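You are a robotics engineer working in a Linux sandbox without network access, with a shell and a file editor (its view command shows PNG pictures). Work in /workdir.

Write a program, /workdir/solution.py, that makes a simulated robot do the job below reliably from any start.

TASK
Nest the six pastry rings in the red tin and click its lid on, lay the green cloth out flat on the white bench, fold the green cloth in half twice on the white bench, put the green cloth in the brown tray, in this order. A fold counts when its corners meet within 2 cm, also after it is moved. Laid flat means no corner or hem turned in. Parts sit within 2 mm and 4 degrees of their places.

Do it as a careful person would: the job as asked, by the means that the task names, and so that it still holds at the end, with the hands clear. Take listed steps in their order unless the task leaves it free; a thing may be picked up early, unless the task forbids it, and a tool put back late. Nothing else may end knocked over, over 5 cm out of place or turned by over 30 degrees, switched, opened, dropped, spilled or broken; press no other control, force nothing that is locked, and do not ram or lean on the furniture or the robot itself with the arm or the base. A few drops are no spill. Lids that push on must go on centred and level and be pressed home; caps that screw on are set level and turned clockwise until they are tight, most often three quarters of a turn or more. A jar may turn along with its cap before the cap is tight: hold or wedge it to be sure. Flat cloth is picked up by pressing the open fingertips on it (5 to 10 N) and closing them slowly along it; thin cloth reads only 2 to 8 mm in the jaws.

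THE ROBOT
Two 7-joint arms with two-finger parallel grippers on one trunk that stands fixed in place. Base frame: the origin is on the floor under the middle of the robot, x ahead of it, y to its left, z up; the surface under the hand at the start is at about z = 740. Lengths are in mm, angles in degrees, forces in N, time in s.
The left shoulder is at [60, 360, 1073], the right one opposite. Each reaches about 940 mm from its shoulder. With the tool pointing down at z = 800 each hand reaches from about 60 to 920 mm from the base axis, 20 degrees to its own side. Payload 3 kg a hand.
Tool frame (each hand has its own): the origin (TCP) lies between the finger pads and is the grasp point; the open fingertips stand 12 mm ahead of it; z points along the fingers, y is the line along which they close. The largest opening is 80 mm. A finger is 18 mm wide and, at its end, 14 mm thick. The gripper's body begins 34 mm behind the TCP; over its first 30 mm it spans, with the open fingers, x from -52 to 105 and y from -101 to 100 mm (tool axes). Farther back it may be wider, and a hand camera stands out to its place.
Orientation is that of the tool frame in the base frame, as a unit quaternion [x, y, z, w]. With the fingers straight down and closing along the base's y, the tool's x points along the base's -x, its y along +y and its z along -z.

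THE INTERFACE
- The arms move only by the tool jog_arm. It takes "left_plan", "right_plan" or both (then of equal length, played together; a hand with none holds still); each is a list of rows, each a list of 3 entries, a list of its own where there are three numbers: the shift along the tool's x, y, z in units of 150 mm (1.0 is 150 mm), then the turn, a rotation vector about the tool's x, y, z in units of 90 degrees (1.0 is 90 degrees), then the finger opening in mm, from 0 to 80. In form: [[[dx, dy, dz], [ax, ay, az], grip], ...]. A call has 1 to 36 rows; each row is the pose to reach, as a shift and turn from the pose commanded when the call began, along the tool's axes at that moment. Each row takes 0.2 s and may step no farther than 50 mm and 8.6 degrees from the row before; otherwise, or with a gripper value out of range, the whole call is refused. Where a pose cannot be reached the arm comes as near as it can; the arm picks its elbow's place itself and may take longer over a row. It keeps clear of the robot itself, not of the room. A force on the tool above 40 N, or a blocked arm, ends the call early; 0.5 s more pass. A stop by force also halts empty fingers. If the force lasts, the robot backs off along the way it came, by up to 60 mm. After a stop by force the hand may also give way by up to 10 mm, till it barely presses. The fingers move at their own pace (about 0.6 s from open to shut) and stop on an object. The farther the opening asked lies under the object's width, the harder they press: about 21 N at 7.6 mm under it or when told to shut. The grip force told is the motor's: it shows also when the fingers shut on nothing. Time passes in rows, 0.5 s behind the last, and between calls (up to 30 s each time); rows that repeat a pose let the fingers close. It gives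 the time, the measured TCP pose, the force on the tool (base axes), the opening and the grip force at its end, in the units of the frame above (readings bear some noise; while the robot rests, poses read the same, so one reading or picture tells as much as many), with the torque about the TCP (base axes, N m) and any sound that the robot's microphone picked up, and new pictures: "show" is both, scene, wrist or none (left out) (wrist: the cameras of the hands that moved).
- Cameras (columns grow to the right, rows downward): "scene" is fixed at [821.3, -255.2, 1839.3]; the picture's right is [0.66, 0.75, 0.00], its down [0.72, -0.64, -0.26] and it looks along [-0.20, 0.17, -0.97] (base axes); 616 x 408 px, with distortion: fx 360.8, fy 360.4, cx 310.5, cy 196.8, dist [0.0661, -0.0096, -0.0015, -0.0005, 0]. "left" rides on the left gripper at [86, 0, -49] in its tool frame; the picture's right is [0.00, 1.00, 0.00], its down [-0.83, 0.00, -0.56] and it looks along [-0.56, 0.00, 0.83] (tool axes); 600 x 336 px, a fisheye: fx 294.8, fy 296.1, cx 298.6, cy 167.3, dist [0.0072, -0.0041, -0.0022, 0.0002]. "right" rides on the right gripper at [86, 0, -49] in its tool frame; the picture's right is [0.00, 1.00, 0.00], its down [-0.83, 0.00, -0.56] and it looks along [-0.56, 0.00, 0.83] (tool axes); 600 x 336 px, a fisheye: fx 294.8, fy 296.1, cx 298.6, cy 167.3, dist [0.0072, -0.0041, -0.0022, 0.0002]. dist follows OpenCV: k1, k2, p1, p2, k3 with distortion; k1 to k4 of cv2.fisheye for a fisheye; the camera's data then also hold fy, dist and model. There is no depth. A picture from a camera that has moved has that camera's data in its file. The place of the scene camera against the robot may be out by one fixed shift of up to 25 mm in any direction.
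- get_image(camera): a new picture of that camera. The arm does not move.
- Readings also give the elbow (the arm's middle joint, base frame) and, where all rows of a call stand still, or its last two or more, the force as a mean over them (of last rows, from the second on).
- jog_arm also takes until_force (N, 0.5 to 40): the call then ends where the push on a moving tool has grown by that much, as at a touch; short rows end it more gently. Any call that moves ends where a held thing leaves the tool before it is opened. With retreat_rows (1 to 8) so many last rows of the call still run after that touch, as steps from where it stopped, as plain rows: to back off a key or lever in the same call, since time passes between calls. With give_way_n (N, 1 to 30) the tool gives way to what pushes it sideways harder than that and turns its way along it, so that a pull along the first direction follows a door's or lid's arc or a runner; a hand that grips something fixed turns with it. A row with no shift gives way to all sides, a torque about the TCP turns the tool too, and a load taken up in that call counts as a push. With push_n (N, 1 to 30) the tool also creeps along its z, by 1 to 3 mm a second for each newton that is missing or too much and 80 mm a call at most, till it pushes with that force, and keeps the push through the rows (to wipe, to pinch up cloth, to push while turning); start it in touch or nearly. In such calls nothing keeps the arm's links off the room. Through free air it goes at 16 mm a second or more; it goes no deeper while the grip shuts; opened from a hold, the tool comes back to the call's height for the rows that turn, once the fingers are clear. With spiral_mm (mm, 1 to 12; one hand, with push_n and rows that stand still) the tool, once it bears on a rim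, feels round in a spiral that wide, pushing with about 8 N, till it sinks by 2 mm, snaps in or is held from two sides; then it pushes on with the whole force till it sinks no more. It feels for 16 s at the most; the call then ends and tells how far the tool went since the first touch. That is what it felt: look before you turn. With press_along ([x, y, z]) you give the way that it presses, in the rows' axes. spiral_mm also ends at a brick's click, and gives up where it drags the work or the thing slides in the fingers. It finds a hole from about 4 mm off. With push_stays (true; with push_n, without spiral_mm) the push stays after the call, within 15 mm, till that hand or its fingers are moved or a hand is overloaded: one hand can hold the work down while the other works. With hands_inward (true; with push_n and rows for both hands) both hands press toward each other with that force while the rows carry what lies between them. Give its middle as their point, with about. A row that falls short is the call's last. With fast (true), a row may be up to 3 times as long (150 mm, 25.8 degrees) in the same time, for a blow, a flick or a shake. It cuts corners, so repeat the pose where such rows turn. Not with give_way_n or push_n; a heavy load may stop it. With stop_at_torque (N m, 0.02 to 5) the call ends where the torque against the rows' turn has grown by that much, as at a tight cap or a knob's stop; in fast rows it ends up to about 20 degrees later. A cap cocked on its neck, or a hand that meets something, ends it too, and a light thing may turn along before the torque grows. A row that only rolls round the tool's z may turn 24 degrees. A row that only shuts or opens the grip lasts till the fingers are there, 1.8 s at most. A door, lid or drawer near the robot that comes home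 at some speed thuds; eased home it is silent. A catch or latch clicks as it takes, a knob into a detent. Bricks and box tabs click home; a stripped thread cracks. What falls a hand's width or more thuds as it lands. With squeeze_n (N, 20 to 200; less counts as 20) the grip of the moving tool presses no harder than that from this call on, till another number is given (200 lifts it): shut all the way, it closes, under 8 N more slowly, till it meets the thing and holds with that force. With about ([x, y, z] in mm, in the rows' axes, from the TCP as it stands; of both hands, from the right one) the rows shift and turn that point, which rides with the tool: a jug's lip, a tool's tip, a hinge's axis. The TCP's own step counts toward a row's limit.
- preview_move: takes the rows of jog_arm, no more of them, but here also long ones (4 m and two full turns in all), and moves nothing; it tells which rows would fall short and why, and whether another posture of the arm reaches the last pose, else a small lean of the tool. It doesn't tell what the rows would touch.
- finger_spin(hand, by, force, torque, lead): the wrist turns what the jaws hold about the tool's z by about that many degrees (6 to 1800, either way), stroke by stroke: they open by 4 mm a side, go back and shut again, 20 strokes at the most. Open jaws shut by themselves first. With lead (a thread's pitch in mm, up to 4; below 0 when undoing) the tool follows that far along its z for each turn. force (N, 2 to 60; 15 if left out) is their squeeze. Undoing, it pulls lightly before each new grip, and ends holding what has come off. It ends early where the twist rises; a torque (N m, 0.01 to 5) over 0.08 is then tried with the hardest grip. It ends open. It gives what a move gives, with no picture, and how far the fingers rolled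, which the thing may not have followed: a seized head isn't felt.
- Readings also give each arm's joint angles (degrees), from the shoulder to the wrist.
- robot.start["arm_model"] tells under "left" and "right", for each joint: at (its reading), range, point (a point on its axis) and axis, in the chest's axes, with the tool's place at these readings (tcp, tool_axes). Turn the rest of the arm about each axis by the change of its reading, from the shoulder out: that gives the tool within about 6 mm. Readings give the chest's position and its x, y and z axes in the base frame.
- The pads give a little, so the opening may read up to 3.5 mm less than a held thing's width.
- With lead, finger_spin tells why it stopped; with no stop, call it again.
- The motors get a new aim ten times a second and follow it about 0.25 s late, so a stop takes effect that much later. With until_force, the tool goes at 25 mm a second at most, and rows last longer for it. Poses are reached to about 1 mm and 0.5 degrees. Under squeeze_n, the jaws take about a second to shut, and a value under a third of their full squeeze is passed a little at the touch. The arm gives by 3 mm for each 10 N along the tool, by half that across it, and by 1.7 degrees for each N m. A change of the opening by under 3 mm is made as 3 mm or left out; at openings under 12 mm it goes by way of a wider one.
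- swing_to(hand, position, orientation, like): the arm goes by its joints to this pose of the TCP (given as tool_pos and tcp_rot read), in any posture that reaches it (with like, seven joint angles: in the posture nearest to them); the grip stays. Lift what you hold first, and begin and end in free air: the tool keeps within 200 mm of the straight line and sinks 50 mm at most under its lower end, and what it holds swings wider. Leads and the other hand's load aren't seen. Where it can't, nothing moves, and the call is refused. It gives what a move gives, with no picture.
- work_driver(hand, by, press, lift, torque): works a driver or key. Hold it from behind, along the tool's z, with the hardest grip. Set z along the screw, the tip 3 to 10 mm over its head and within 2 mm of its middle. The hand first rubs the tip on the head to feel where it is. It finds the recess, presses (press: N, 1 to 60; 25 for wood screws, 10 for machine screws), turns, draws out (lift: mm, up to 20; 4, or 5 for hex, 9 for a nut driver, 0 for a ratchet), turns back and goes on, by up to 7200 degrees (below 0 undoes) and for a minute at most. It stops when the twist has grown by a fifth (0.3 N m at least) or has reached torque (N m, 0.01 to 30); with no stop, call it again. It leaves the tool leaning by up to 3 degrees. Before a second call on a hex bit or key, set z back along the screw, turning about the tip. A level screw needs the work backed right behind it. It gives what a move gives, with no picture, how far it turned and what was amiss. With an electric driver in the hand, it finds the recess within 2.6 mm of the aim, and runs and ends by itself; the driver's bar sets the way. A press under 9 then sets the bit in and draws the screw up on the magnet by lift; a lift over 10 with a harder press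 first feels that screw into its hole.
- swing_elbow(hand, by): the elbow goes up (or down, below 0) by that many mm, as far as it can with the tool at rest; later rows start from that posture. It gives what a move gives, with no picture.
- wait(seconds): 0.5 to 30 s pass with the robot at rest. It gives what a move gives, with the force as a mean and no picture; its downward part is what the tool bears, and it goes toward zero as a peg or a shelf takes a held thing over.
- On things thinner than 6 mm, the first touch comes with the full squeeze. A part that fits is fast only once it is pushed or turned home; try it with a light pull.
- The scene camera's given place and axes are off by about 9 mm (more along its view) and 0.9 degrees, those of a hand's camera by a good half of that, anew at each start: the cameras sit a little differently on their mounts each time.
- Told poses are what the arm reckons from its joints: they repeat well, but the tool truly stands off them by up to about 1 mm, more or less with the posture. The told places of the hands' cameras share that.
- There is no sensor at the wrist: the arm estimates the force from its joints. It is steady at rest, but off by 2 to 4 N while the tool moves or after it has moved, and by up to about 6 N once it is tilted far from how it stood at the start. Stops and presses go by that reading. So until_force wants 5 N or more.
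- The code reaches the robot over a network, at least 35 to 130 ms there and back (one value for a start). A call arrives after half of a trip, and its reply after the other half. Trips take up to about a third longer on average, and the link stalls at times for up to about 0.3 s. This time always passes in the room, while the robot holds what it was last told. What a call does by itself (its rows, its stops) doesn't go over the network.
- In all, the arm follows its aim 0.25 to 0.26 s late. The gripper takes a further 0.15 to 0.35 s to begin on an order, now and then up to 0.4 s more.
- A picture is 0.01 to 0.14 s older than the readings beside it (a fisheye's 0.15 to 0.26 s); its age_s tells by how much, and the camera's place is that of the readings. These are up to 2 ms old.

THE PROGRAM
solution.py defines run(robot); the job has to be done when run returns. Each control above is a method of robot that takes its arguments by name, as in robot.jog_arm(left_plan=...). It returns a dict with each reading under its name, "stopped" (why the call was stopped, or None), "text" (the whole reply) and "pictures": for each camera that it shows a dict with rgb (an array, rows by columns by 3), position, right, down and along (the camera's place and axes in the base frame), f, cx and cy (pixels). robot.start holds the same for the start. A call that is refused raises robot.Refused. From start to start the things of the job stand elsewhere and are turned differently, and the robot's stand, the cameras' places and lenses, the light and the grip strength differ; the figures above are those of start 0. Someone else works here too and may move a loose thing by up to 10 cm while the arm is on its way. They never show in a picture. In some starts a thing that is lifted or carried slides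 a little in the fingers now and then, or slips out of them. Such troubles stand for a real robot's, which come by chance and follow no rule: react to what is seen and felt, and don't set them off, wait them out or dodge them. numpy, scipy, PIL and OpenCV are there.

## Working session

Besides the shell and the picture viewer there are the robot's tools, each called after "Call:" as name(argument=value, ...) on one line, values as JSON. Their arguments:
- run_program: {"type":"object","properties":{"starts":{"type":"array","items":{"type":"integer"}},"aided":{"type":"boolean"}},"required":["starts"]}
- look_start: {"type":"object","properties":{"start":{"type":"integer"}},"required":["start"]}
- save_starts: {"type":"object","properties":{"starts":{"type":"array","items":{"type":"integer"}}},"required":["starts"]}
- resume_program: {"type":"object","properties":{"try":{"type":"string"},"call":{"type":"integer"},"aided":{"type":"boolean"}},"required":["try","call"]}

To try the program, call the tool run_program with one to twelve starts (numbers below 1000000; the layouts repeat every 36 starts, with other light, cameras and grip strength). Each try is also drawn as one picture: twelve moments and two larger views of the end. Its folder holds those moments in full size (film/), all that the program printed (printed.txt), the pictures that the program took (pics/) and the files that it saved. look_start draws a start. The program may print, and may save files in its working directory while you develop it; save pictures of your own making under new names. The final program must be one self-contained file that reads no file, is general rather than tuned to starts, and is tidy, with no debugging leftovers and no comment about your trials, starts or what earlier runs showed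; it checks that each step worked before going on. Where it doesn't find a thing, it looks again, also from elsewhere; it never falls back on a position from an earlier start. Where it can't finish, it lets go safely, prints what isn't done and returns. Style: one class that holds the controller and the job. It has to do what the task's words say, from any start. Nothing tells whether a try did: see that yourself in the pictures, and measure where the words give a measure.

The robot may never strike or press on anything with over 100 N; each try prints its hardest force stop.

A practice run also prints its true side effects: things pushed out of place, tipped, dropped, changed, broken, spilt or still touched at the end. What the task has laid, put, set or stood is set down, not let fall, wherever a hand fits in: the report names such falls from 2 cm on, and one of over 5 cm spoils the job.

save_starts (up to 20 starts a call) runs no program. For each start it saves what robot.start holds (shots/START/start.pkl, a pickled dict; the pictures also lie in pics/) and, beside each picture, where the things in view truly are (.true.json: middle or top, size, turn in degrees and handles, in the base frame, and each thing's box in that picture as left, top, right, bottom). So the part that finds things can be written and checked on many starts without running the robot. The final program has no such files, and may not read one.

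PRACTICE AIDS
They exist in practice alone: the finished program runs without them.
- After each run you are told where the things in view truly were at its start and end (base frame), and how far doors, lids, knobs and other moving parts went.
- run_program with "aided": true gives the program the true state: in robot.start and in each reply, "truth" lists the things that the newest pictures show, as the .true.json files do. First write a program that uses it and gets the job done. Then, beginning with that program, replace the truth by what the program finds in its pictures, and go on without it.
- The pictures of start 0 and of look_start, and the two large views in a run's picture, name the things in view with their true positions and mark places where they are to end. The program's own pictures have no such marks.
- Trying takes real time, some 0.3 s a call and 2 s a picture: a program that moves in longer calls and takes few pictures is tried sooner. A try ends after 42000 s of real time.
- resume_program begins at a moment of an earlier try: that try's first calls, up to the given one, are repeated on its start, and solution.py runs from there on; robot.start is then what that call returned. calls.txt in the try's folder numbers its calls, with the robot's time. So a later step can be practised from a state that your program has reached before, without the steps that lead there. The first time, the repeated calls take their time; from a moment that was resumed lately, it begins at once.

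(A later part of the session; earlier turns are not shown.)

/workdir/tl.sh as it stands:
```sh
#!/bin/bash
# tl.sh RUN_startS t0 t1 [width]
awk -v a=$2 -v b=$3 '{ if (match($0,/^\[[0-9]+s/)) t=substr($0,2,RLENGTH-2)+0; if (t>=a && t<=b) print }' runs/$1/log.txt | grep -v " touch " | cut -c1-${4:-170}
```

Call:
run_program(starts=[72,106,90,95,87,92,76,77,96,78,79,84], aided=true)

```text
start 72: the program ran to its end; ended at 1389 s after 641 calls; force stops 0; side effects: none; picture: runs/107_start72/film.png
truly, at the start (base frame, mm): red tin middle [758.0, 290.0, 750.0], turned 90.0 degrees; purple pastry ring middle [674.0, 141.0, 755.0], turned -95.0 degrees; green pastry ring middle [565.0, 266.0, 755.0], turned -78.0 degrees; yellow pastry ring middle [674.0, 215.0, 755.0], turned -176.0 degrees; orange pastry ring middle [638.0, 368.0, 755.0], turned 144.0 degrees; pink pastry ring middle [596.0, 96.0, 755.0], turned -117.0 degrees; teal pastry ring middle [813.0, 147.0, 755.0], turned 23.0 degrees; red tin lid middle [882.0, 378.0, 764.0], turned 97.0 degrees; green cloth middle [783.0, -54.0, 759.0], its own corners [[732.0, 77.0, 741.0], [824.0, 4.0, 741.0], [826.0, -106.0, 766.0], [685.0, -155.0, 741.0]], 25% lying open; white bench top [810.0, -10.0, 740.0], turned -90.0 degrees; shift tray top [670.0, -410.0, 744.0], turned -90.0 degrees; brown tray middle [670.0, -410.0, 755.0], turned -90.0 degrees
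truly, at the end (base frame, mm): red tin middle [731.0, 519.0, 750.0], turned 90.0 degrees; red tin lid middle [731.0, 519.0, 774.0], turned -123.0 degrees; green cloth middle [626.0, 21.0, 743.0], its own corners [[792.0, -234.0, 745.0], [469.0, -219.0, 741.0], [461.0, 256.0, 756.0], [795.0, 245.0, 755.0]], 93% lying open; white bench top [810.0, -10.0, 740.0], turned -90.0 degrees; shift tray top [670.0, -410.0, 744.0], turned -90.0 degrees; brown tray middle [670.0, -410.0, 755.0], turned -90.0 degrees
RuntimeError: dev time limit

start 106: the program ran to its end; ended at 1261 s after 621 calls; force stops 0; side effects: none; picture: runs/107_start106/film.png
truly, at the start (base frame, mm): red tin middle [855.0, 346.0, 750.0], turned 123.0 degrees; purple pastry ring middle [621.0, 238.0, 755.0], turned -74.0 degrees; green pastry ring middle [529.0, 224.0, 755.0], turned 101.0 degrees; yellow pastry ring middle [667.0, 365.0, 755.0], turned -126.0 degrees; orange pastry ring middle [562.0, 441.0, 755.0], turned 145.0 degrees; pink pastry ring middle [829.0, 188.0, 755.0], turned -25.0 degrees; teal pastry ring middle [760.0, 92.0, 755.0], turned 125.0 degrees; red tin lid middle [624.0, 99.0, 764.0], turned -16.0 degrees; green cloth middle [648.0, -116.0, 761.0], its own corners [[624.0, 10.0, 741.0], [712.0, -60.0, 741.0], [728.0, -142.0, 752.0], [573.0, -98.0, 741.0]], 22% lying open; white bench top [810.0, -60.0, 740.0], turned -90.0 degrees; shift tray top [670.0, -460.0, 744.0], turned -90.0 degrees; brown tray middle [670.0, -460.0, 755.0], turned -90.0 degrees
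truly, at the end (base frame, mm): red tin middle [730.0, 466.0, 750.0], turned 124.0 degrees; red tin lid middle [730.0, 466.0, 774.0], turned 10.0 degrees; green cloth middle [684.0, -28.0, 743.0], its own corners [[509.0, 32.0, 746.0], [856.0, -6.0, 755.0], [862.0, 90.0, 742.0], [520.0, 118.0, 741.0]], 50% lying open; white bench top [810.0, -60.0, 740.0], turned -90.0 degrees; shift tray top [670.0, -460.0, 744.0], turned -90.0 degrees

start 90: the program ran to its end; ended at 1245 s after 659 calls; force stops 2, the hardest at 40 N; side effects: none; picture: runs/107_start90/film.png
truly, at the start (base frame, mm): red tin middle [755.0, 151.0, 750.0], turned -170.0 degrees; purple pastry ring middle [341.0, 157.0, 755.0], turned -1.0 degrees; green pastry ring middle [552.0, 99.0, 755.0], turned -167.0 degrees; yellow pastry ring middle [344.0, 455.0, 755.0], turned 29.0 degrees; orange pastry ring middle [320.0, 254.0, 755.0], turned -102.0 degrees; pink pastry ring middle [419.0, 104.0, 755.0], turned 137.0 degrees; teal pastry ring middle [406.0, 217.0, 755.0], turned -126.0 degrees; red tin lid middle [679.0, 457.0, 764.0], turned -22.0 degrees; green cloth middle [500.0, -106.0, 761.0], its own corners [[454.0, 22.0, 741.0], [542.0, -51.0, 741.0], [536.0, -147.0, 782.0], [491.0, -116.0, 816.0]], 22% lying open; white bench top [610.0, -60.0, 740.0], turned -90.0 degrees; shift tray top [470.0, -460.0, 744.0], turned -90.0 degrees; brown tray middle [470.0, -460.0, 755.0], turned -90.0 degrees
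truly, at the end (base frame, mm): red tin middle [730.0, 467.0, 750.0], turned -170.0 degrees; red tin lid middle [730.0, 467.0, 774.0], turned -48.0 degrees; green cloth middle [533.0, -24.0, 744.0], its own corners [[463.0, 99.0, 758.0], [449.0, 100.0, 743.0], [450.0, 87.0, 746.0], [452.0, 98.0, 744.0]], 26% lying open; white bench top [610.0, -60.0, 740.0], turned -90.0 degrees; shift tray top [470.0, -460.0, 744.0], turned -90.0 degrees; brown tray middle [470.0, -460.0, 755.0], turned -90.0 degrees

start 95: the program ran to its end; ended at 1116 s after 597 calls; force stops 2, the hardest at 57 N; side effects: none; picture: runs/107_start95/film.png
truly, at the start (base frame, mm): red tin middle [653.0, 78.0, 750.0], turned -141.0 degrees; purple pastry ring middle [511.0, 112.0, 755.0], turned -65.0 degrees; green pastry ring middle [445.0, 261.0, 755.0], turned 145.0 degrees; yellow pastry ring middle [311.0, 108.0, 755.0], turned 58.0 degrees; orange pastry ring middle [454.0, 441.0, 755.0], turned -171.0 degrees; pink pastry ring middle [404.0, 105.0, 755.0], turned 164.0 degrees; teal pastry ring middle [474.0, 380.0, 755.0], turned 134.0 degrees; red tin lid middle [701.0, 330.0, 764.0], turned 68.0 degrees; green cloth middle [545.0, -115.0, 762.0], its own corners [[467.0, -8.0, 741.0], [582.0, -54.0, 741.0], [603.0, -134.0, 771.0], [484.0, -214.0, 741.0]], 25% lying open; white bench top [610.0, -60.0, 740.0], turned -90.0 degrees; shift tray top [470.0, -460.0, 744.0], turned -90.0 degrees; brown tray middle [470.0, -460.0, 755.0], turned -90.0 degrees
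truly, at the end (base frame, mm): red tin lid middle [731.0, 466.0, 774.0], turned 53.0 degrees; green cloth middle [466.0, -42.0, 747.0], its own corners [[446.0, 90.0, 753.0], [445.0, 76.0, 750.0], [465.0, 98.0, 746.0], [495.0, 82.0, 749.0]], 23% lying open; white bench top [610.0, -60.0, 740.0], turned -90.0 degrees; shift tray top [470.0, -460.0, 744.0], turned -90.0 degrees; brown tray middle [470.0, -460.0, 755.0], turned -90.0 degrees

start 87: the program ran to its end; ended at 1439 s after 710 calls; force stops 1, the hardest at 40 N; side effects: none; picture: runs/107_start87/film.png
truly, at the start (base frame, mm): red tin middle [717.0, 61.0, 750.0], turned 152.0 degrees; purple pastry ring middle [536.0, 80.0, 755.0], turned -14.0 degrees; green pastry ring middle [472.0, 219.0, 755.0], turned -96.0 degrees; yellow pastry ring middle [711.0, 278.0, 755.0], turned 52.0 degrees; orange pastry ring middle [563.0, 301.0, 755.0], turned -107.0 degrees; pink pastry ring middle [423.0, -26.0, 755.0], turned -73.0 degrees; teal pastry ring middle [396.0, 114.0, 755.0], turned -160.0 degrees; red tin lid middle [426.0, 412.0, 764.0], turned 113.0 degrees; green cloth middle [608.0, -131.0, 759.0], its own corners [[577.0, 5.0, 741.0], [658.0, -74.0, 741.0], [642.0, -168.0, 766.0], [517.0, -236.0, 741.0]], 25% lying open; white bench top [660.0, -110.0, 740.0], turned -90.0 degrees; shift tray top [520.0, -510.0, 744.0], turned -90.0 degrees; brown tray middle [520.0, -510.0, 755.0], turned -90.0 degrees
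truly, at the end (base frame, mm): red tin middle [731.0, 416.0, 750.0], turned 152.0 degrees; red tin lid middle [731.0, 416.0, 774.0], turned 81.0 degrees; green cloth middle [523.0, 25.0, 745.0], its own corners [[693.0, -114.0, 741.0], [503.0, -214.0, 747.0], [650.0, 177.0, 741.0], [493.0, 291.0, 741.0]], 54% lying open; white bench top [660.0, -110.0, 740.0], turned -90.0 degrees; shift tray top [520.0, -510.0, 744.0], turned -90.0 degrees; brown tray middle [520.0, -510.0, 755.0], turned -90.0 degrees
RuntimeError: dev time limit

start 92: the program ran to its end; ended at 1491 s after 769 calls; force stops 1, the hardest at 40 N; side effects: none; picture: runs/107_start92/film.png
truly, at the start (base frame, mm): red tin middle [645.0, 94.0, 750.0], turned 160.0 degrees; purple pastry ring middle [436.0, 301.0, 755.0], turned 23.0 degrees; green pastry ring middle [372.0, 75.0, 755.0], turned 27.0 degrees; yellow pastry ring middle [430.0, 224.0, 755.0], turned 91.0 degrees; orange pastry ring middle [733.0, 418.0, 755.0], turned -99.0 degrees; pink pastry ring middle [517.0, 147.0, 755.0], turned -69.0 degrees; teal pastry ring middle [449.0, 30.0, 755.0], turned 144.0 degrees; red tin lid middle [598.0, 259.0, 764.0], turned -134.0 degrees; green cloth middle [616.0, -155.0, 762.0], its own corners [[570.0, -39.0, 741.0], [661.0, -99.0, 741.0], [663.0, -171.0, 769.0], [502.0, -227.0, 742.0]], 21% lying open; white bench top [660.0, -110.0, 740.0], turned -90.0 degrees; shift tray top [520.0, -510.0, 744.0], turned -90.0 degrees; brown tray middle [520.0, -510.0, 755.0], turned -90.0 degrees
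truly, at the end (base frame, mm): red tin middle [728.0, 418.0, 750.0], turned 160.0 degrees; red tin lid middle [728.0, 418.0, 774.0], turned -148.0 degrees; green cloth middle [495.0, -30.0, 744.0], its own corners [[406.0, 87.0, 741.0], [433.0, 76.0, 756.0], [408.0, 89.0, 745.0], [402.0, 78.0, 742.0]], 26% lying open; white bench top [660.0, -110.0, 740.0], turned -90.0 degrees; shift tray top [520.0, -510.0, 744.0], turned -90.0 degrees; brown tray middle [520.0, -510.0, 755.0], turned -90.0 degrees

start 76: the program ran to its end; ended at 1422 s after 696 calls; force stops 1, the hardest at 44 N; side effects: none; picture: runs/107_start76/film.png
truly, at the start (base frame, mm): red tin middle [618.0, 479.0, 750.0], turned 134.0 degrees; purple pastry ring middle [632.0, 147.0, 755.0], turned -34.0 degrees; green pastry ring middle [385.0, 406.0, 755.0], turned 132.0 degrees; yellow pastry ring middle [452.0, 532.0, 755.0], turned -52.0 degrees; orange pastry ring middle [597.0, 350.0, 755.0], turned 101.0 degrees; pink pastry ring middle [788.0, 358.0, 755.0], turned -115.0 degrees; teal pastry ring middle [478.0, 226.0, 755.0], turned 70.0 degrees; red tin lid middle [742.0, 253.0, 764.0], turned -171.0 degrees; green cloth middle [630.0, -8.0, 761.0], its own corners [[556.0, 103.0, 741.0], [654.0, 51.0, 741.0], [678.0, -44.0, 760.0], [614.0, -95.0, 777.0]], 21% lying open; white bench top [660.0, -10.0, 740.0], turned -90.0 degrees; shift tray top [520.0, -410.0, 744.0], turned -90.0 degrees; brown tray middle [520.0, -410.0, 755.0], turned -90.0 degrees
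truly, at the end (base frame, mm): red tin middle [731.0, 518.0, 750.0], turned 134.0 degrees; red tin lid middle [731.0, 518.0, 774.0], turned -151.0 degrees; green cloth middle [465.0, -48.0, 745.0], its own corners [[390.0, 82.0, 754.0], [387.0, 74.0, 744.0], [383.0, 67.0, 746.0], [382.0, 63.0, 746.0]], 26% lying open; white bench top [660.0, -10.0, 740.0], turned -90.0 degrees; shift tray top [520.0, -410.0, 744.0], turned -90.0 degrees; brown tray middle [520.0, -410.0, 755.0], turned -90.0 degrees

start 77: the program ran to its end; ended at 1350 s after 611 calls; force stops 0; side effects: none; picture: runs/107_start77/film.png
truly, at the start (base frame, mm): red tin middle [686.0, 162.0, 750.0], turned -125.0 degrees; purple pastry ring middle [553.0, 509.0, 755.0], turned -86.0 degrees; green pastry ring middle [464.0, 144.0, 755.0], turned -155.0 degrees; yellow pastry ring middle [595.0, 280.0, 755.0], turned -42.0 degrees; orange pastry ring middle [669.0, 356.0, 755.0], turned 99.0 degrees; pink pastry ring middle [409.0, 461.0, 755.0], turned 69.0 degrees; teal pastry ring middle [597.0, 408.0, 755.0], turned 66.0 degrees; red tin lid middle [521.0, 382.0, 764.0], turned -179.0 degrees; green cloth middle [550.0, -39.0, 758.0], its own corners [[471.0, 78.0, 741.0], [584.0, 30.0, 741.0], [589.0, -35.0, 779.0], [497.0, -157.0, 754.0]], 26% lying open; white bench top [660.0, -10.0, 740.0], turned -90.0 degrees; shift tray top [520.0, -410.0, 744.0], turned -90.0 degrees; brown tray middle [520.0, -410.0, 755.0], turned -90.0 degrees
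truly, at the end (base frame, mm): red tin middle [730.0, 516.0, 750.0], turned -125.0 degrees; red tin lid middle [730.0, 516.0, 774.0], turned 160.0 degrees; green cloth middle [591.0, 12.0, 743.0], its own corners [[751.0, 264.0, 741.0], [414.0, 235.0, 752.0], [421.0, -238.0, 741.0], [769.0, -222.0, 741.0]], 94% lying open; white bench top [660.0, -10.0, 740.0], turned -90.0 degrees; shift tray top [520.0, -410.0, 744.0], turned -90.0 degrees; brown tray middle [520.0, -410.0, 755.0], turned -90.0 degrees

start 96: the program ran to its end; ended at 1331 s after 667 calls; force stops 1, the hardest at 40 N; side effects: none; picture: runs/107_start96/film.png
truly, at the start (base frame, mm): red tin middle [705.0, 387.0, 750.0], turned 61.0 degrees; purple pastry ring middle [441.0, 263.0, 755.0], turned 55.0 degrees; green pastry ring middle [772.0, 179.0, 755.0], turned 164.0 degrees; yellow pastry ring middle [529.0, 190.0, 755.0], turned 125.0 degrees; orange pastry ring middle [397.0, 180.0, 755.0], turned -8.0 degrees; pink pastry ring middle [577.0, 449.0, 755.0], turned -113.0 degrees; teal pastry ring middle [434.0, 384.0, 755.0], turned -71.0 degrees; red tin lid middle [496.0, 87.0, 764.0], turned -87.0 degrees; green cloth middle [661.0, -130.0, 759.0], its own corners [[602.0, -9.0, 741.0], [709.0, -49.0, 741.0], [708.0, -155.0, 766.0], [608.0, -265.0, 741.0]], 27% lying open; white bench top [710.0, -60.0, 740.0], turned -90.0 degrees; shift tray top [570.0, -460.0, 744.0], turned -90.0 degrees; brown tray middle [570.0, -460.0, 755.0], turned -90.0 degrees
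truly, at the end (base frame, mm): red tin middle [731.0, 467.0, 750.0], turned 61.0 degrees; red tin lid middle [731.0, 467.0, 774.0], turned -42.0 degrees; green cloth middle [582.0, 20.0, 743.0], its own corners [[402.0, 62.0, 753.0], [752.0, 80.0, 758.0], [752.0, 159.0, 741.0], [417.0, 132.0, 741.0]], 52% lying open; white bench top [710.0, -60.0, 740.0], turned -90.0 degrees; shift tray top [570.0, -460.0, 744.0], turned -90.0 degrees

start 78: the program ran to its end; ended at 1475 s after 776 calls; force stops 1, the hardest at 52 N; side effects: none; picture: runs/107_start78/film.png
truly, at the start (base frame, mm): red tin middle [672.0, 134.0, 750.0], turned -134.0 degrees; purple pastry ring middle [611.0, 544.0, 755.0], turned -5.0 degrees; green pastry ring middle [472.0, 236.0, 755.0], turned -32.0 degrees; yellow pastry ring middle [631.0, 272.0, 755.0], turned 177.0 degrees; orange pastry ring middle [777.0, 387.0, 755.0], turned -29.0 degrees; pink pastry ring middle [488.0, 307.0, 755.0], turned 127.0 degrees; teal pastry ring middle [574.0, 192.0, 755.0], turned 37.0 degrees; red tin lid middle [449.0, 451.0, 764.0], turned 127.0 degrees; green cloth middle [611.0, -49.0, 761.0], its own corners [[536.0, 66.0, 741.0], [646.0, 12.0, 741.0], [668.0, -41.0, 770.0], [602.0, -147.0, 772.0]], 21% lying open; white bench top [710.0, -10.0, 740.0], turned -90.0 degrees; shift tray top [570.0, -410.0, 744.0], turned -90.0 degrees; brown tray middle [570.0, -410.0, 755.0], turned -90.0 degrees
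truly, at the end (base frame, mm): red tin middle [731.0, 518.0, 750.0], turned -134.0 degrees; red tin lid middle [731.0, 518.0, 774.0], turned 86.0 degrees; green cloth middle [477.0, 60.0, 744.0], its own corners [[425.0, 203.0, 741.0], [415.0, 199.0, 743.0], [409.0, 184.0, 742.0], [414.0, 176.0, 741.0]], 27% lying open; white bench top [710.0, -10.0, 740.0], turned -90.0 degrees; shift tray top [570.0, -410.0, 744.0], turned -90.0 degrees; brown tray middle [570.0, -410.0, 755.0], turned -90.0 degrees

start 79: the program ran to its end; ended at 789 s after 456 calls; force stops 0; side effects: dough cloth on the floor; picture: runs/107_start79/film.png
truly, at the start (base frame, mm): red tin middle [467.0, 439.0, 750.0], turned -100.0 degrees; purple pastry ring middle [671.0, 264.0, 755.0], turned -150.0 degrees; green pastry ring middle [576.0, 282.0, 755.0], turned -144.0 degrees; yellow pastry ring middle [625.0, 416.0, 755.0], turned 69.0 degrees; orange pastry ring middle [705.0, 96.0, 755.0], turned -164.0 degrees; pink pastry ring middle [576.0, 138.0, 755.0], turned -168.0 degrees; teal pastry ring middle [650.0, 33.0, 755.0], turned -154.0 degrees; red tin lid middle [809.0, 28.0, 764.0], turned 109.0 degrees; green cloth middle [728.0, -131.0, 760.0], its own corners [[640.0, -26.0, 741.0], [753.0, -60.0, 741.0], [776.0, -117.0, 766.0], [741.0, -221.0, 761.0]], 23% lying open; white bench top [760.0, -110.0, 740.0], turned -90.0 degrees; shift tray top [620.0, -510.0, 744.0], turned -90.0 degrees; brown tray middle [620.0, -510.0, 755.0], turned -90.0 degrees
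truly, at the end (base frame, mm): red tin middle [731.0, 416.0, 750.0], turned -100.0 degrees; red tin lid middle [731.0, 416.0, 774.0], turned -64.0 degrees; green cloth middle [409.0, 2.0, 18.0], its own corners [[423.0, 54.0, 40.0], [352.0, 75.0, 8.0], [405.0, 139.0, 1.0], [465.0, 119.0, 5.0]], 16% lying open; white bench top [760.0, -110.0, 740.0], turned -90.0 degrees; shift tray top [620.0, -510.0, 744.0], turned -90.0 degrees; brown tray middle [620.0, -510.0, 755.0], turned -90.0 degrees
FAILED the cloth is not found

start 84: the program ran to its end; ended at 1353 s after 657 calls; force stops 0; side effects: none; picture: runs/107_start84/film.png
truly, at the start (base frame, mm): red tin middle [760.0, 219.0, 750.0], turned -159.0 degrees; purple pastry ring middle [662.0, 475.0, 755.0], turned 49.0 degrees; green pastry ring middle [549.0, 276.0, 755.0], turned 69.0 degrees; yellow pastry ring middle [877.0, 364.0, 755.0], turned -26.0 degrees; orange pastry ring middle [509.0, 458.0, 755.0], turned -147.0 degrees; pink pastry ring middle [561.0, 95.0, 755.0], turned 130.0 degrees; teal pastry ring middle [578.0, 406.0, 755.0], turned -73.0 degrees; red tin lid middle [685.0, 334.0, 764.0], turned 172.0 degrees; green cloth middle [697.0, -86.0, 759.0], its own corners [[593.0, -6.0, 741.0], [703.0, -15.0, 741.0], [768.0, -100.0, 754.0], [697.0, -205.0, 741.0]], 26% lying open; white bench top [760.0, -10.0, 740.0], turned -90.0 degrees; shift tray top [620.0, -410.0, 744.0], turned -90.0 degrees; brown tray middle [620.0, -410.0, 755.0], turned -90.0 degrees
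truly, at the end (base frame, mm): red tin lid middle [730.0, 513.0, 774.0], turned 163.0 degrees; green cloth middle [618.0, 30.0, 742.0], its own corners [[785.0, -202.0, 763.0], [480.0, -201.0, 750.0], [441.0, 279.0, 747.0], [794.0, 262.0, 747.0]], 92% lying open; white bench top [760.0, -10.0, 740.0], turned -90.0 degrees; shift tray top [620.0, -410.0, 744.0], turned -90.0 degrees; brown tray middle [620.0, -410.0, 755.0], turned -90.0 degrees
RuntimeError: dev time limit
```

```bash
cd /workdir; for d in runs/107_*; do echo "== ${d##*start}"; grep -h -E "MARK (tin|variant|fold|probed)|pinch left.*right|PROBES|fold_over FAILED|lies_folded" $d/log.txt | sed -E 's/pinch left.*gap ([0-9.]+) right.*gap ([0-9.]+)/gaps \1 \2/; s/np.float64\(([-0-9.]+)\)/\1/g; s/MARK //; s/ mid .* L / L /' | cut -c1-150; done
```

```text
== 106
[294s p45] tin te0.0 pi0.0 or1.0 ye0.0 gr0.0 pu0.0 li0.0
[834s p71] variant 0 48.0 64.0
[856s p75] gaps 3.2 3.5
[905s p87] fold1 L[490,35,10] T-L[1,-5,0] l[842,50,5] t-l[-8,-8,7] nn 13 top 15
   lies_folded 1 True L [355.3 358.2] B [247.2 245.9] rough 6 blunt 6
[919s p89] variant 1 48.0 64.0
[938s p92] gaps 4.3 11.5
[981s p99] fold2 L[486,43,5] T[-5,-11,-2] t[-18,-7,-2] l[-9,-5,2] all 19 top 19
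   lies_folded 2 True L [255.8 242.7] B [184.5 180.7] rough 5 blunt 7
[1223s p116] variant 0 35.0 50.0
[1244s p120] gaps 2.6 2.7
[1258s p129] fold_over FAILED the hands were held up
== 72
[263s p43] tin te0.0 pi1.0 or1.0 ye1.0 gr1.0 pu0.0 li0.0
[797s p68] variant 0 48.0 64.0
[820s p72] gaps 9.0 3.2
[823s p72] fold_over FAILED the hands were held up
== 76
[251s p41] tin te0.0 pi1.0 or1.0 ye1.4 gr0.0 pu1.0 li0.0
[1217s p86] variant 0 52.5 74.0
[1238s p90] gaps 3.3 5.2
[1292s p102] fold1 L[391,75,5] T-L[0,-5,4] l[747,85,6] t-l[-14,-11,7] nn 19 top 13
   lies_folded 1 True L [356.  356.1] B [247.7 246.1] rough 5 blunt 5
[1304s p104] variant 1 52.5 74.0
[1323s p107] gaps 4.4 4.1
[1367s p114] fold2 L[387,75,4] T[-4,-8,2] t[-4,-12,2] l[4,7,12] all 23 top 23
   lies_folded 2 True L [250.7 252.1] B [176.7 185.7] rough 7 blunt 10
[1421s p120] PROBES [(5.3,9),(5.5,9),(5.2,9),(4.6,9),(2.5,10)] [[7,0],[4,7],[0,15],[0,19]]
[1422s p121] probed L[387,74,4] T[-4,-7,2] t[-5,-11,2] l[3,8,10] all 22 top 23
== 77
[292s p44] tin te1.0 pi1.0 or0.0 ye1.0 gr0.0 pu1.4 li0.0
[710s p66] variant 0 35.0 50.0
[732s p70] gaps 2.9 2.7
[747s p79] fold_over FAILED the hands were held up
[1333s p105] variant 0 52.5 74.0
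[1346s p109] fold_over FAILED the hands did not get to the cloth
== 78
[289s p45] tin te1.4 pi1.0 or0.0 ye0.0 gr1.0 pu1.4 li0.0
[1286s p98] variant 0 35.0 50.0
[1307s p102] gaps 2.2 2.5
[1355s p114] fold1 L[418,209,2] T-L[-7,-27,-1] l[759,143,12] t-l[-6,-9,0] nn 28 top 17
   lies_folded 1 False L [358.3 357.1] B [250.1 260.9] rough 5 blunt 7
[1365s p116] variant 1 52.5 74.0
[1384s p119] gaps 3.6 4.0
[1422s p126] fold2 L[424,203,1] T[-10,-27,0] t[-15,-20,1] l[-11,-5,4] all 29 top 17
   lies_folded 2 False L [258.9 256.7] B [181.8 185.2] rough 9 blunt 11
[1474s p132] PROBES [(4.8,10),(5.2,10),(4.3,10),(3.7,15),(2.5,9)] [[10,0],[0,7],[0,23],[6,29]]
[1475s p133] probed L[425,203,1] T[-11,-27,0] t[-16,-19,1] l[-10,-4,2] all 29 top 17
== 79
[337s p53] tin te0.0 pi1.0 or1.0 ye0.0 gr0.0 pu0.0 li0.0
[609s p72] variant 0 52.5 74.0
[633s p76] gaps 2.9 3.2
[691s p88] fold1 L[428,99,7] T-L[-4,-18,0] l[781,77,1] t-l[-14,-6,6] nn 18 top 16
   lies_folded 1 True L [358.9 358.3] B [247.6 251. ] rough 4 blunt 6
[701s p90] variant 1 52.5 74.0
[722s p93] gaps 4.8 3.8
[760s p100] fold2 L[416,34,-689] T[49,85,-45] t[-11,105,-50] l[-73,35,-34] all 132 top -662
== 84
[318s p50] tin te1.0 pi1.0 or0.0 ye1.0 gr1.0 pu0.0 li0.0
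[913s p84] variant 0 48.0 64.0
[935s p88] gaps 3.0 7.2
[940s p88] fold_over FAILED the hands were held up
== 87
[307s p49] tin te0.0 pi1.0 or0.0 ye0.0 gr0.0 pu0.0 li0.0
[685s p73] variant 0 52.5 74.0
[698s p77] fold_over FAILED the hands did not get to the cloth
[713s p80] variant 0 48.0 64.0
[735s p84] gaps 3.3 7.3
[737s p84] fold_over FAILED the hands were held up
== 90
[341s p49] tin te1.0 pi0.0 or1.0 ye0.0 gr1.4 pu1.4 li0.0
[605s p64] variant 0 52.5 74.0
[629s p68] gaps 3.4 10.8
[680s p80] fold1 L[425,89,6] T-L[-14,-17,-5] l[775,86,1] t-l[-14,-5,6] nn 23 top 16
   lies_folded 1 True L [359.1 363.5] B [241.7 243.5] rough 10 blunt 14
[692s p82] variant 1 35.0 50.0
[711s p85] gaps 3.7 3.4
[756s p92] fold2 L[431,87,3] T[-17,-15,-2] t[-16,-6,3] l[-14,1,16] all 24 top 22
   lies_folded 2 True L [251.6 248.9] B [181.6 180.4] rough 5 blunt 7
[819s p98] PROBES [(5.3,9),(5.0,10),(4.7,9),(4.9,9),(3.1,9)] [[16,0],[2,0],[1,7],[0,16]]
[821s p99] probed L[431,87,3] T[-17,-15,-2] t[-16,-5,3] l[-14,1,15] all 24 top 22
[1034s p110] variant 0 48.0 64.0
[1063s p114] gaps 3.4 9.9
[1113s p126] fold1 L[443,102,6] T-L[5,-11,1] l[795,100,1] t-l[-5,-8,18] nn 20 top 19
   lies_folded 1 True L [356.7 352.6] B [245.2 246.6] rough 4 blunt 6
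[1124s p128] variant 1 52.5 74.0
[1143s p131] gaps 4.3 4.0
[1188s p138] fold2 L[449,100,3] T[1,-14,4] t[2,-3,1] l[13,-2,16] all 21 top 20
   lies_folded 2 True L [251.1 248.8] B [181.4 178.6] rough 6 blunt 9
[1244s p144] PROBES [(5.2,10),(5.5,10),(5.1,10),(4.9,10),(3.3,10)] [[13,2],[0,0],[1,14],[2,3]]
[1245s p145] probed L[449,100,3] T[1,-13,3] t[3,-2,1] l[14,-1,15] all 21 top 20
== 92
[357s p54] tin te1.0 pi1.0 or0.0 ye0.0 gr1.0 pu0.0 li0.0
[737s p76] variant 0 52.5 74.0
[761s p80] gaps 2.7 2.9
[816s p92] fold1 L[413,91,1] T-L[8,-14,5] l[755,56,1] t-l[6,9,6] nn 17 top 15
   lies_folded 1 True L [356.9 351.7] B [247.2 246.3] rough 4 blunt 8
[828s p94] variant 1 52.5 74.0
[848s p97] gaps 4.3 4.2
[900s p104] fold2 L[383,86,2] T[1,-15,4] t[-1,2,6] l[27,-26,54] all 66 top 56
   lies_folded 2 True L [254.  249.2] B [182.8 178. ] rough 5 blunt 9
[962s p110] PROBES [(5.6,13),(6.2,10),(4.8,10),(5.7,13),(4.2,10)] [[0,2],[20,3],[0,0],[1,17]]
[964s p111] probed L[382,85,1] T[1,-14,4] t[-1,3,3] l[20,2,17] all 28 top 21
[1284s p126] variant 0 48.0 64.0
[1307s p130] gaps 3.4 3.2
[1362s p142] fold1 L[395,85,1] T-L[3,-5,2] l[735,88,1] t-l[3,13,10] nn 17 top 16
   lies_folded 1 True L [358.  353.3] B [247.4 243.7] rough 6 blunt 7
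[1374s p144] variant 1 48.0 64.0
[1393s p147] gaps 10.7 11.0
[1433s p154] fold2 L[406,87,1] T[-4,-9,2] t[2,2,5] l[25,-9,19] all 34 top 20
   lies_folded 2 True L [244.5 252.7] B [181.  182.1] rough 4 blunt 6
[1490s p160] PROBES [(5.6,11),(6.2,10),(5.1,9),(6.0,11),(4.4,12)] [[4,2],[29,11],[6,0],[0,11]]
[1491s p161] probed L[406,87,1] T[-4,-9,1] t[2,2,4] l[27,-11,15] all 34 top 16
== 95
[267s p45] tin te0.0 pi0.0 or1.4 ye0.0 gr1.0 pu1.0 li0.0
[911s p83] variant 0 52.5 74.0
[934s p87] gaps 2.9 2.9
[986s p99] fold1 L[453,71,6] T-L[-3,-33,12] l[805,66,10] t-l[-10,-8,-1] nn 35 top 18
   lies_folded 1 False L [354.2 356.4] B [244.4 260.3] rough 5 blunt 8
[997s p101] variant 1 52.5 74.0
[1016s p104] gaps 3.9 3.9
[1057s p111] fold2 L[464,97,7] T[-19,-23,6] t[-14,-7,11] l[12,-30,35] all 48 top 42
   lies_folded 2 False L [262.9 238.1] B [170.  144.1] rough 6 blunt 10
[1115s p117] PROBES [(6.1,9),(5.4,8),(3.7,10),(5.0,10),(3.3,10)] [[0,12],[4,30],[9,0],[39,9]]
[1116s p118] probed L[465,98,6] T[-20,-22,4] t[-19,-8,7] l[30,-16,3] all 50 top 32
== 96
[326s p54] tin te0.0 pi0.0 or1.0 ye0.0 gr1.0 pu0.0 li0.0
[1292s p103] variant 0 35.0 50.0
[1314s p107] gaps 2.4 2.8
[1328s p116] fold_over FAILED the hands were held up
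```

```bash
cd /workdir; for a in "106 1244 1259" "72 820 824" "77 732 748" "77 1334 1347" "84 935 941" "87 686 699" "87 735 738" "96 1314 1329"; do set -- $a; echo "== $a"; ./tl.sh 107_start$1 $2 $3 210 | grep -E "!|plan|pinch"; done; echo; ./tl.sh 107_start79 700 762 190 | grep -v corner
```

```text
== 106 1244 1259
[1244s p120] pinch left [ 515.4 -190.3  755.     0.    -8.3   -0.3] Fz 10 gap 2.6 right [ 823.8 -194.4  755.7  180.    24.2   -0.1] Fz 12 gap 2.7
[1258s p129]   ! right hand out of reach, approached as far as the arm can: row 1 (row 1: the arm is stretched; short by 10.0 mm and 0.0 degrees)
== 72 820 824
[820s p72] pinch left [ 513.6 -146.2  755.    -1.    -8.3   -0.2] Fz 10 gap 9.0 right [ 823.2 -155.5  756.6  178.6   24.7    0. ] Fz 11 gap 3.2
[823s p72]   ! left hand out of reach, approached as far as the arm can: row 16 (row 16: the arm would meet the other arm; short by 15.0 mm and 0.0 degrees)
== 77 732 748
[732s p70] pinch left [ 441.2 -178.2  756.1    2.2   -7.9   -0.5] Fz 8 gap 2.9 right [ 751.  -156.6  753.9  181.8    0.7    0.2] Fz 11 gap 2.7
[747s p79]   ! right hand out of reach, approached as far as the arm can: row 1 (row 1: the arm is stretched; short by 8.0 mm and 0.0 degrees)
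== 77 1334 1347
[1343s p106]   ! left hand out of reach, approached as far as the arm can: row 14 (row 14: the arm would meet the other arm; short by 35.0 mm and 0.0 degrees)
[1344s p106]   ! left hand out of reach, approached as far as the arm can: row 1 (row 1: the arm would meet the other arm; short by 35.0 mm and 0.0 degrees)
[1346s p109]   ! left hand out of reach, approached as far as the arm can: row 2 (row 2: the arm would meet the other arm; short by 21.0 mm and 0.0 degrees)
== 84 935 941
[935s p88] pinch left [ 454.2 -162.1  755.3   -0.3   -8.    -0.6] Fz 10 gap 3.0 right [ 749.6 -162.3  755.1  179.4    8.4    0.1] Fz 11 gap 7.2
[940s p88]   ! left hand out of reach, approached as far as the arm can: row 14 (row 14: the arm would meet the other arm; short by 11.0 mm and 0.0 degrees)
[941s p88]   ! left hand out of reach, approached as far as the arm can: row 2 (row 2: the arm would meet the other arm; short by 5.0 mm and 4.0 degrees)
== 87 686 699
[695s p74]   ! left hand out of reach, approached as far as the arm can: row 14 (row 14: the arm would meet the other arm; short by 33.0 mm and 0.0 degrees)
[696s p74]   ! left hand out of reach, approached as far as the arm can: row 1 (row 1: the arm would meet the other arm; short by 25.0 mm and 0.0 degrees)
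[698s p77]   ! left hand out of reach, approached as far as the arm can: row 3 (row 3: the arm would meet the other arm; short by 20.0 mm and 0.0 degrees)
== 87 735 738
[735s p84] pinch left [ 466.9 -185.3  755.     2.4   -8.3   -0.1] Fz 11 gap 3.3 right [ 778.  -155.9  755.3  182.5    8.1    0.1] Fz 10 gap 7.3
[737s p84]   ! left hand out of reach, approached as far as the arm can: row 7 (row 7: the arm would meet the other arm; short by 10.0 mm and 0.0 degrees)
[738s p84]   ! left hand out of reach, approached as far as the arm can: row 1 (row 1: the arm would meet the other arm; short by 18.0 mm and 3.0 degrees)
== 96 1314 1329
[1314s p107] pinch left [ 440.1 -188.8  754.8    0.9   -8.1   -0.3] Fz 10 gap 2.4 right [ 748.8 -172.4  754.   180.8    0.3    0. ] Fz 11 gap 2.8
[1328s p116]   ! right hand out of reach, approached as far as the arm can: row 1 (row 1: the arm is stretched; short by 10.0 mm and 0.0 degrees)

[701s p89] cloth_outline area 89 (406,-152 a85 b4) (770,-166 a79 b6) (778,78 a93 b4) (427,98 a99 b3)
      mid [595.5 -35.6] ax -3 L [364.5 352.1] B [244.3 250.4] rough 5 blunt 4
      own [[428,99,747],[781,77,741],[767,71,747],[424,81,747]] nn 18 all 357 open 0.51 top 756
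   lies_folded 1 True mid [594.9 -37.7] ax -3 L [358.9 358.3] B [247.6 251. ] rough 4 blunt 6
[701s p90] MARK variant 1 52.5 74.0
[701s p90] plan 1 ({'left': -8, 'right': -8}, 87)
[711s p93]   ends [780.9  77. ] [ 767.1 -171.3] gaps 73.9 73.9 L[428,99,7] T-L[-4,-18,0] l[781,77,1] t-l[-14,-6,6] nn 18 top 16
[722s p93] pinch left [694.6  57.5 756.1 -92.7  -8.2   0.4] Fz 9 gap 4.8 right [ 682.5 -143.2  755.9   87.3   -8.    -0.4] Fz 10 gap 3.8
[726s p95]   ends [423.3  95.8] [ 402.5 -153.7] gaps 4.6 3.8 L[430,95,8] T[-3,-18,-1] t[123,-11,29] l[142,-11,10] all 146 top 69
[728s p97]   ends [420.8  98.5] [ 400.  -151.1] gaps 4.6 3.8 L[430,100,8] T[-4,-18,-1] t[89,-18,14] l[113,-18,3] all 117 top 54
[746s p98]   ironed L[420,123,8] T[-11,-15,-2] t[15,-29,36] l[40,-36,38] all 68 top 46
[760s p99]   ironed L[413,31,-683] T[52,87,-51] t[-8,108,-56] l[-68,31,-37] all 133 top -662
[760s p99] fold_over 
[760s p100] MARK fold2 L[416,34,-689] T[49,85,-45] t[-11,105,-50] l[-73,35,-34] all 132 top -662
```

```bash
cd /workdir; for s in 76 78 96 95; do python3 sl.py 107_start$s 0 1290 | cut -c1-190 | grep -v "MARK \(tin\|var\|fold\|prob\)"; done
```

```text
== runs/107_start76
!heard: snap 
278 p44 a37 none g9.6 tr g3.0 tl g0.0 g0.0 g4.8 S499 
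430 p47 a97 [481 312] [ 689 -101. ] way 1 flaw 14  g2.6 g2.6 S402 
565 p54 a158 [750 246] [ 760 -240] way 1 flaw 10 OVER g3.0 g2.2 S413 
632 p57 a136 none g2.2 tr g3.3 tl S505 
750 p60 a94 [730 153] [ 423 -148] way 1 flaw 27  g2.6 S409 
828 p66 a151 [432 231] [ 436 -204] way -1 flaw 28  g2.6 g2.2 S380 !44 N 
919 p70 a159 none g2.6 tl g3.0 tr g2.6 S566 
1047 p73 a100 [432 355] [707. -42] way 1 flaw 37  g2.2 g3.0 S414 
1151 p81 a166 [439 249] [ 437 -243] way -1 flaw 15  g2.6 g2.6 S432 
MARK flat own [[770,267,747],[422,261,755],[401,-217,741],[754,-225,742]] nn 353 all 609 open 0.96 top 755 
== runs/107_start78
!heard: snap 
319 p48 a37 none g4.0 tr g4.0 tl g2.9 S445 tr g2.9 S513 
475 p52 a100 [547 350] [701 -33] way 1 flaw 23  g3.6 g0.0 g3.2 S346 
557 p58 a157 [448. 246] [ 470 -228] way -1 flaw 36  g2.5 g0.0 g2.9 S397 
675 p64 a166 none g2.5 tr g2.5 tl g2.9 S565 
782 p67 a98 [428 351] [699 -37] way 1 flaw 47  g2.2 S411 
943 p75 a163 [446 235] [ 449 -251] way -1 flaw 12  g2.5 g2.5 S431 
1042 p81 a168 [407 258] [ 416 -228. ] way -1 flaw 15 OVER g2.5 !52 N g2.2 S433 
1099 p85 a139 [452 274] [ 473 -218] way -1 flaw 17  g2.9 g2.2 S432 
1156 p89 a168 [768 237] [ 730 -256] way 1 flaw 10  g2.9 g2.2 S432 
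1221 p93 a154 [444 276] [ 443. -216] way -1 flaw 19  g3.2 g2.5 S430 
MARK flat own [[423,266,742],[769,229,751],[740,-253,748],[415,-206,753]] nn 348 all 608 open 0.97 top 753 
== runs/107_start96
<nest_ring the yellow ring did not go into its seat> !left the !left the <aim the lid slipped> <close_tin the lid slipped> !heard: snap 
355 p58 a48 none g6.8 tr g2.4 tl g2.8 S565 
470 p61 a98 [686 122] [ 432 -267] way 1 flaw 41  g0.0 g2.4 g2.4 S406 
559 p67 a151 [478 220. ] [ 452 -192] way -1 flaw 43  g0.0 g2.8 g8.0 S351 
633 p70 a140 none g2.4 tr g3.6 tl g8.4 S564 
750 p73 a91 [670 110] [ 447 -287] way 1 flaw 33  g2.4 g4.0 S395 
886 p81 a157 [792. 232] [ 775. -232] way 1 flaw 25 OVER g2.0 g7.2 S408 
953 p85 a144 none g2.0 tr g2.4 tl g6.4 S565 !40 N 
1078 p88 a97 [698 130] [ 435. -252] way 1 flaw 23  g2.8 g2.8 S431 
1188 p96 a167 [441 240. ] [ 455 -253] way -1 flaw 18  g2.4 g2.4 S431
== runs/107_start95
!heard: snap 
298 p49 a43 none g8.1 tr tr g2.6 tl g3.9 S565 
434 p53 a91 [655 121] [ 415 -229] way 1 flaw 40  g2.3 S384 
501 p59 a150 [438. 248] [ 464 -205] way -1 flaw 30  g2.6 !42 N g0.0 g2.6 S380 
565 p63 a154 none !57 N g35.6 tl g2.6 tr g6.0 S533 
683 p66 a93 [688 135] [ 420. -259] way 1 flaw 28  g2.1 S432 
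784 p74 a165 [437 271. ] [ 436 -201] way -1 flaw 18  g2.3 g2.1 S408 
844 p78 a167 [743 218. ] [ 716 -266] way 1 flaw 14  g2.1 g2.3 S432 
MARK flat own [[792,-237,744],[442,-223,741],[439,253,748],[781,247,759]] nn 350 all 604 open 0.98 top 759 
```

```bash
cd /workdir; cat fv.py | head -20; python3 fv.py 107 6 76:47,54,57,60,66,70 78:52,58,64,67,75,81 96:61,67,70,73,81,85 95:53,59,63,66,74,78
```

```text
import sys,glob,cv2,pickle,numpy as np
from mont import mont
# fv.py RUN cols S:N,N ... : bright top views of the cloth with true corners
exec(open('src/10_head.py').read())
ims=[]
for it in sys.argv[3:]:
    st,ns=it.split(':')
    for n in ns.split(','):
        pic,truth,x=pickle.load(open(glob.glob(f'runs/{sys.argv[1]}_start{st}/p{int(n):03d}_*.pkl')[0],'rb'))
        shot=make_shot(pic,x['hand'],x['pose'],x['gap'],x['tint'],x['mount'])
        c=[t for t in truth if 'cloth' in t['name']][0]; o=np.array(c['own_corners']); m=np.array(c['centre'][:2]); k=1.45
        r,cc=np.indices((310,390)); xy=np.dstack([m[0]-(r-155)*k,m[1]-(cc-195)*k,np.full(r.shape,742.)])
        im=cv2.remap(np.ascontiguousarray(pic['rgb'][...,::-1]),project(shot,xy).astype(np.float32),None,cv2.INTER_CUBIC)
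        g=im.astype(np.float32); im=np.clip(g*150/np.median(g[130:180,170:220,1]),0,255).astype(np.uint8)
        for q in o: cv2.circle(im,(int(195-(q[1]-m[1])/k),int(155-(q[0]-m[0])/k)),2,(0,0,255),-1)
        cv2.putText(im,f"{st}:{n} {c['lies_open']}",(150,155),0,.5,(0,0,255),1); ims.append(im)
cv2.imwrite('view/a.png',mont(ims,int(sys.argv[2])))
```

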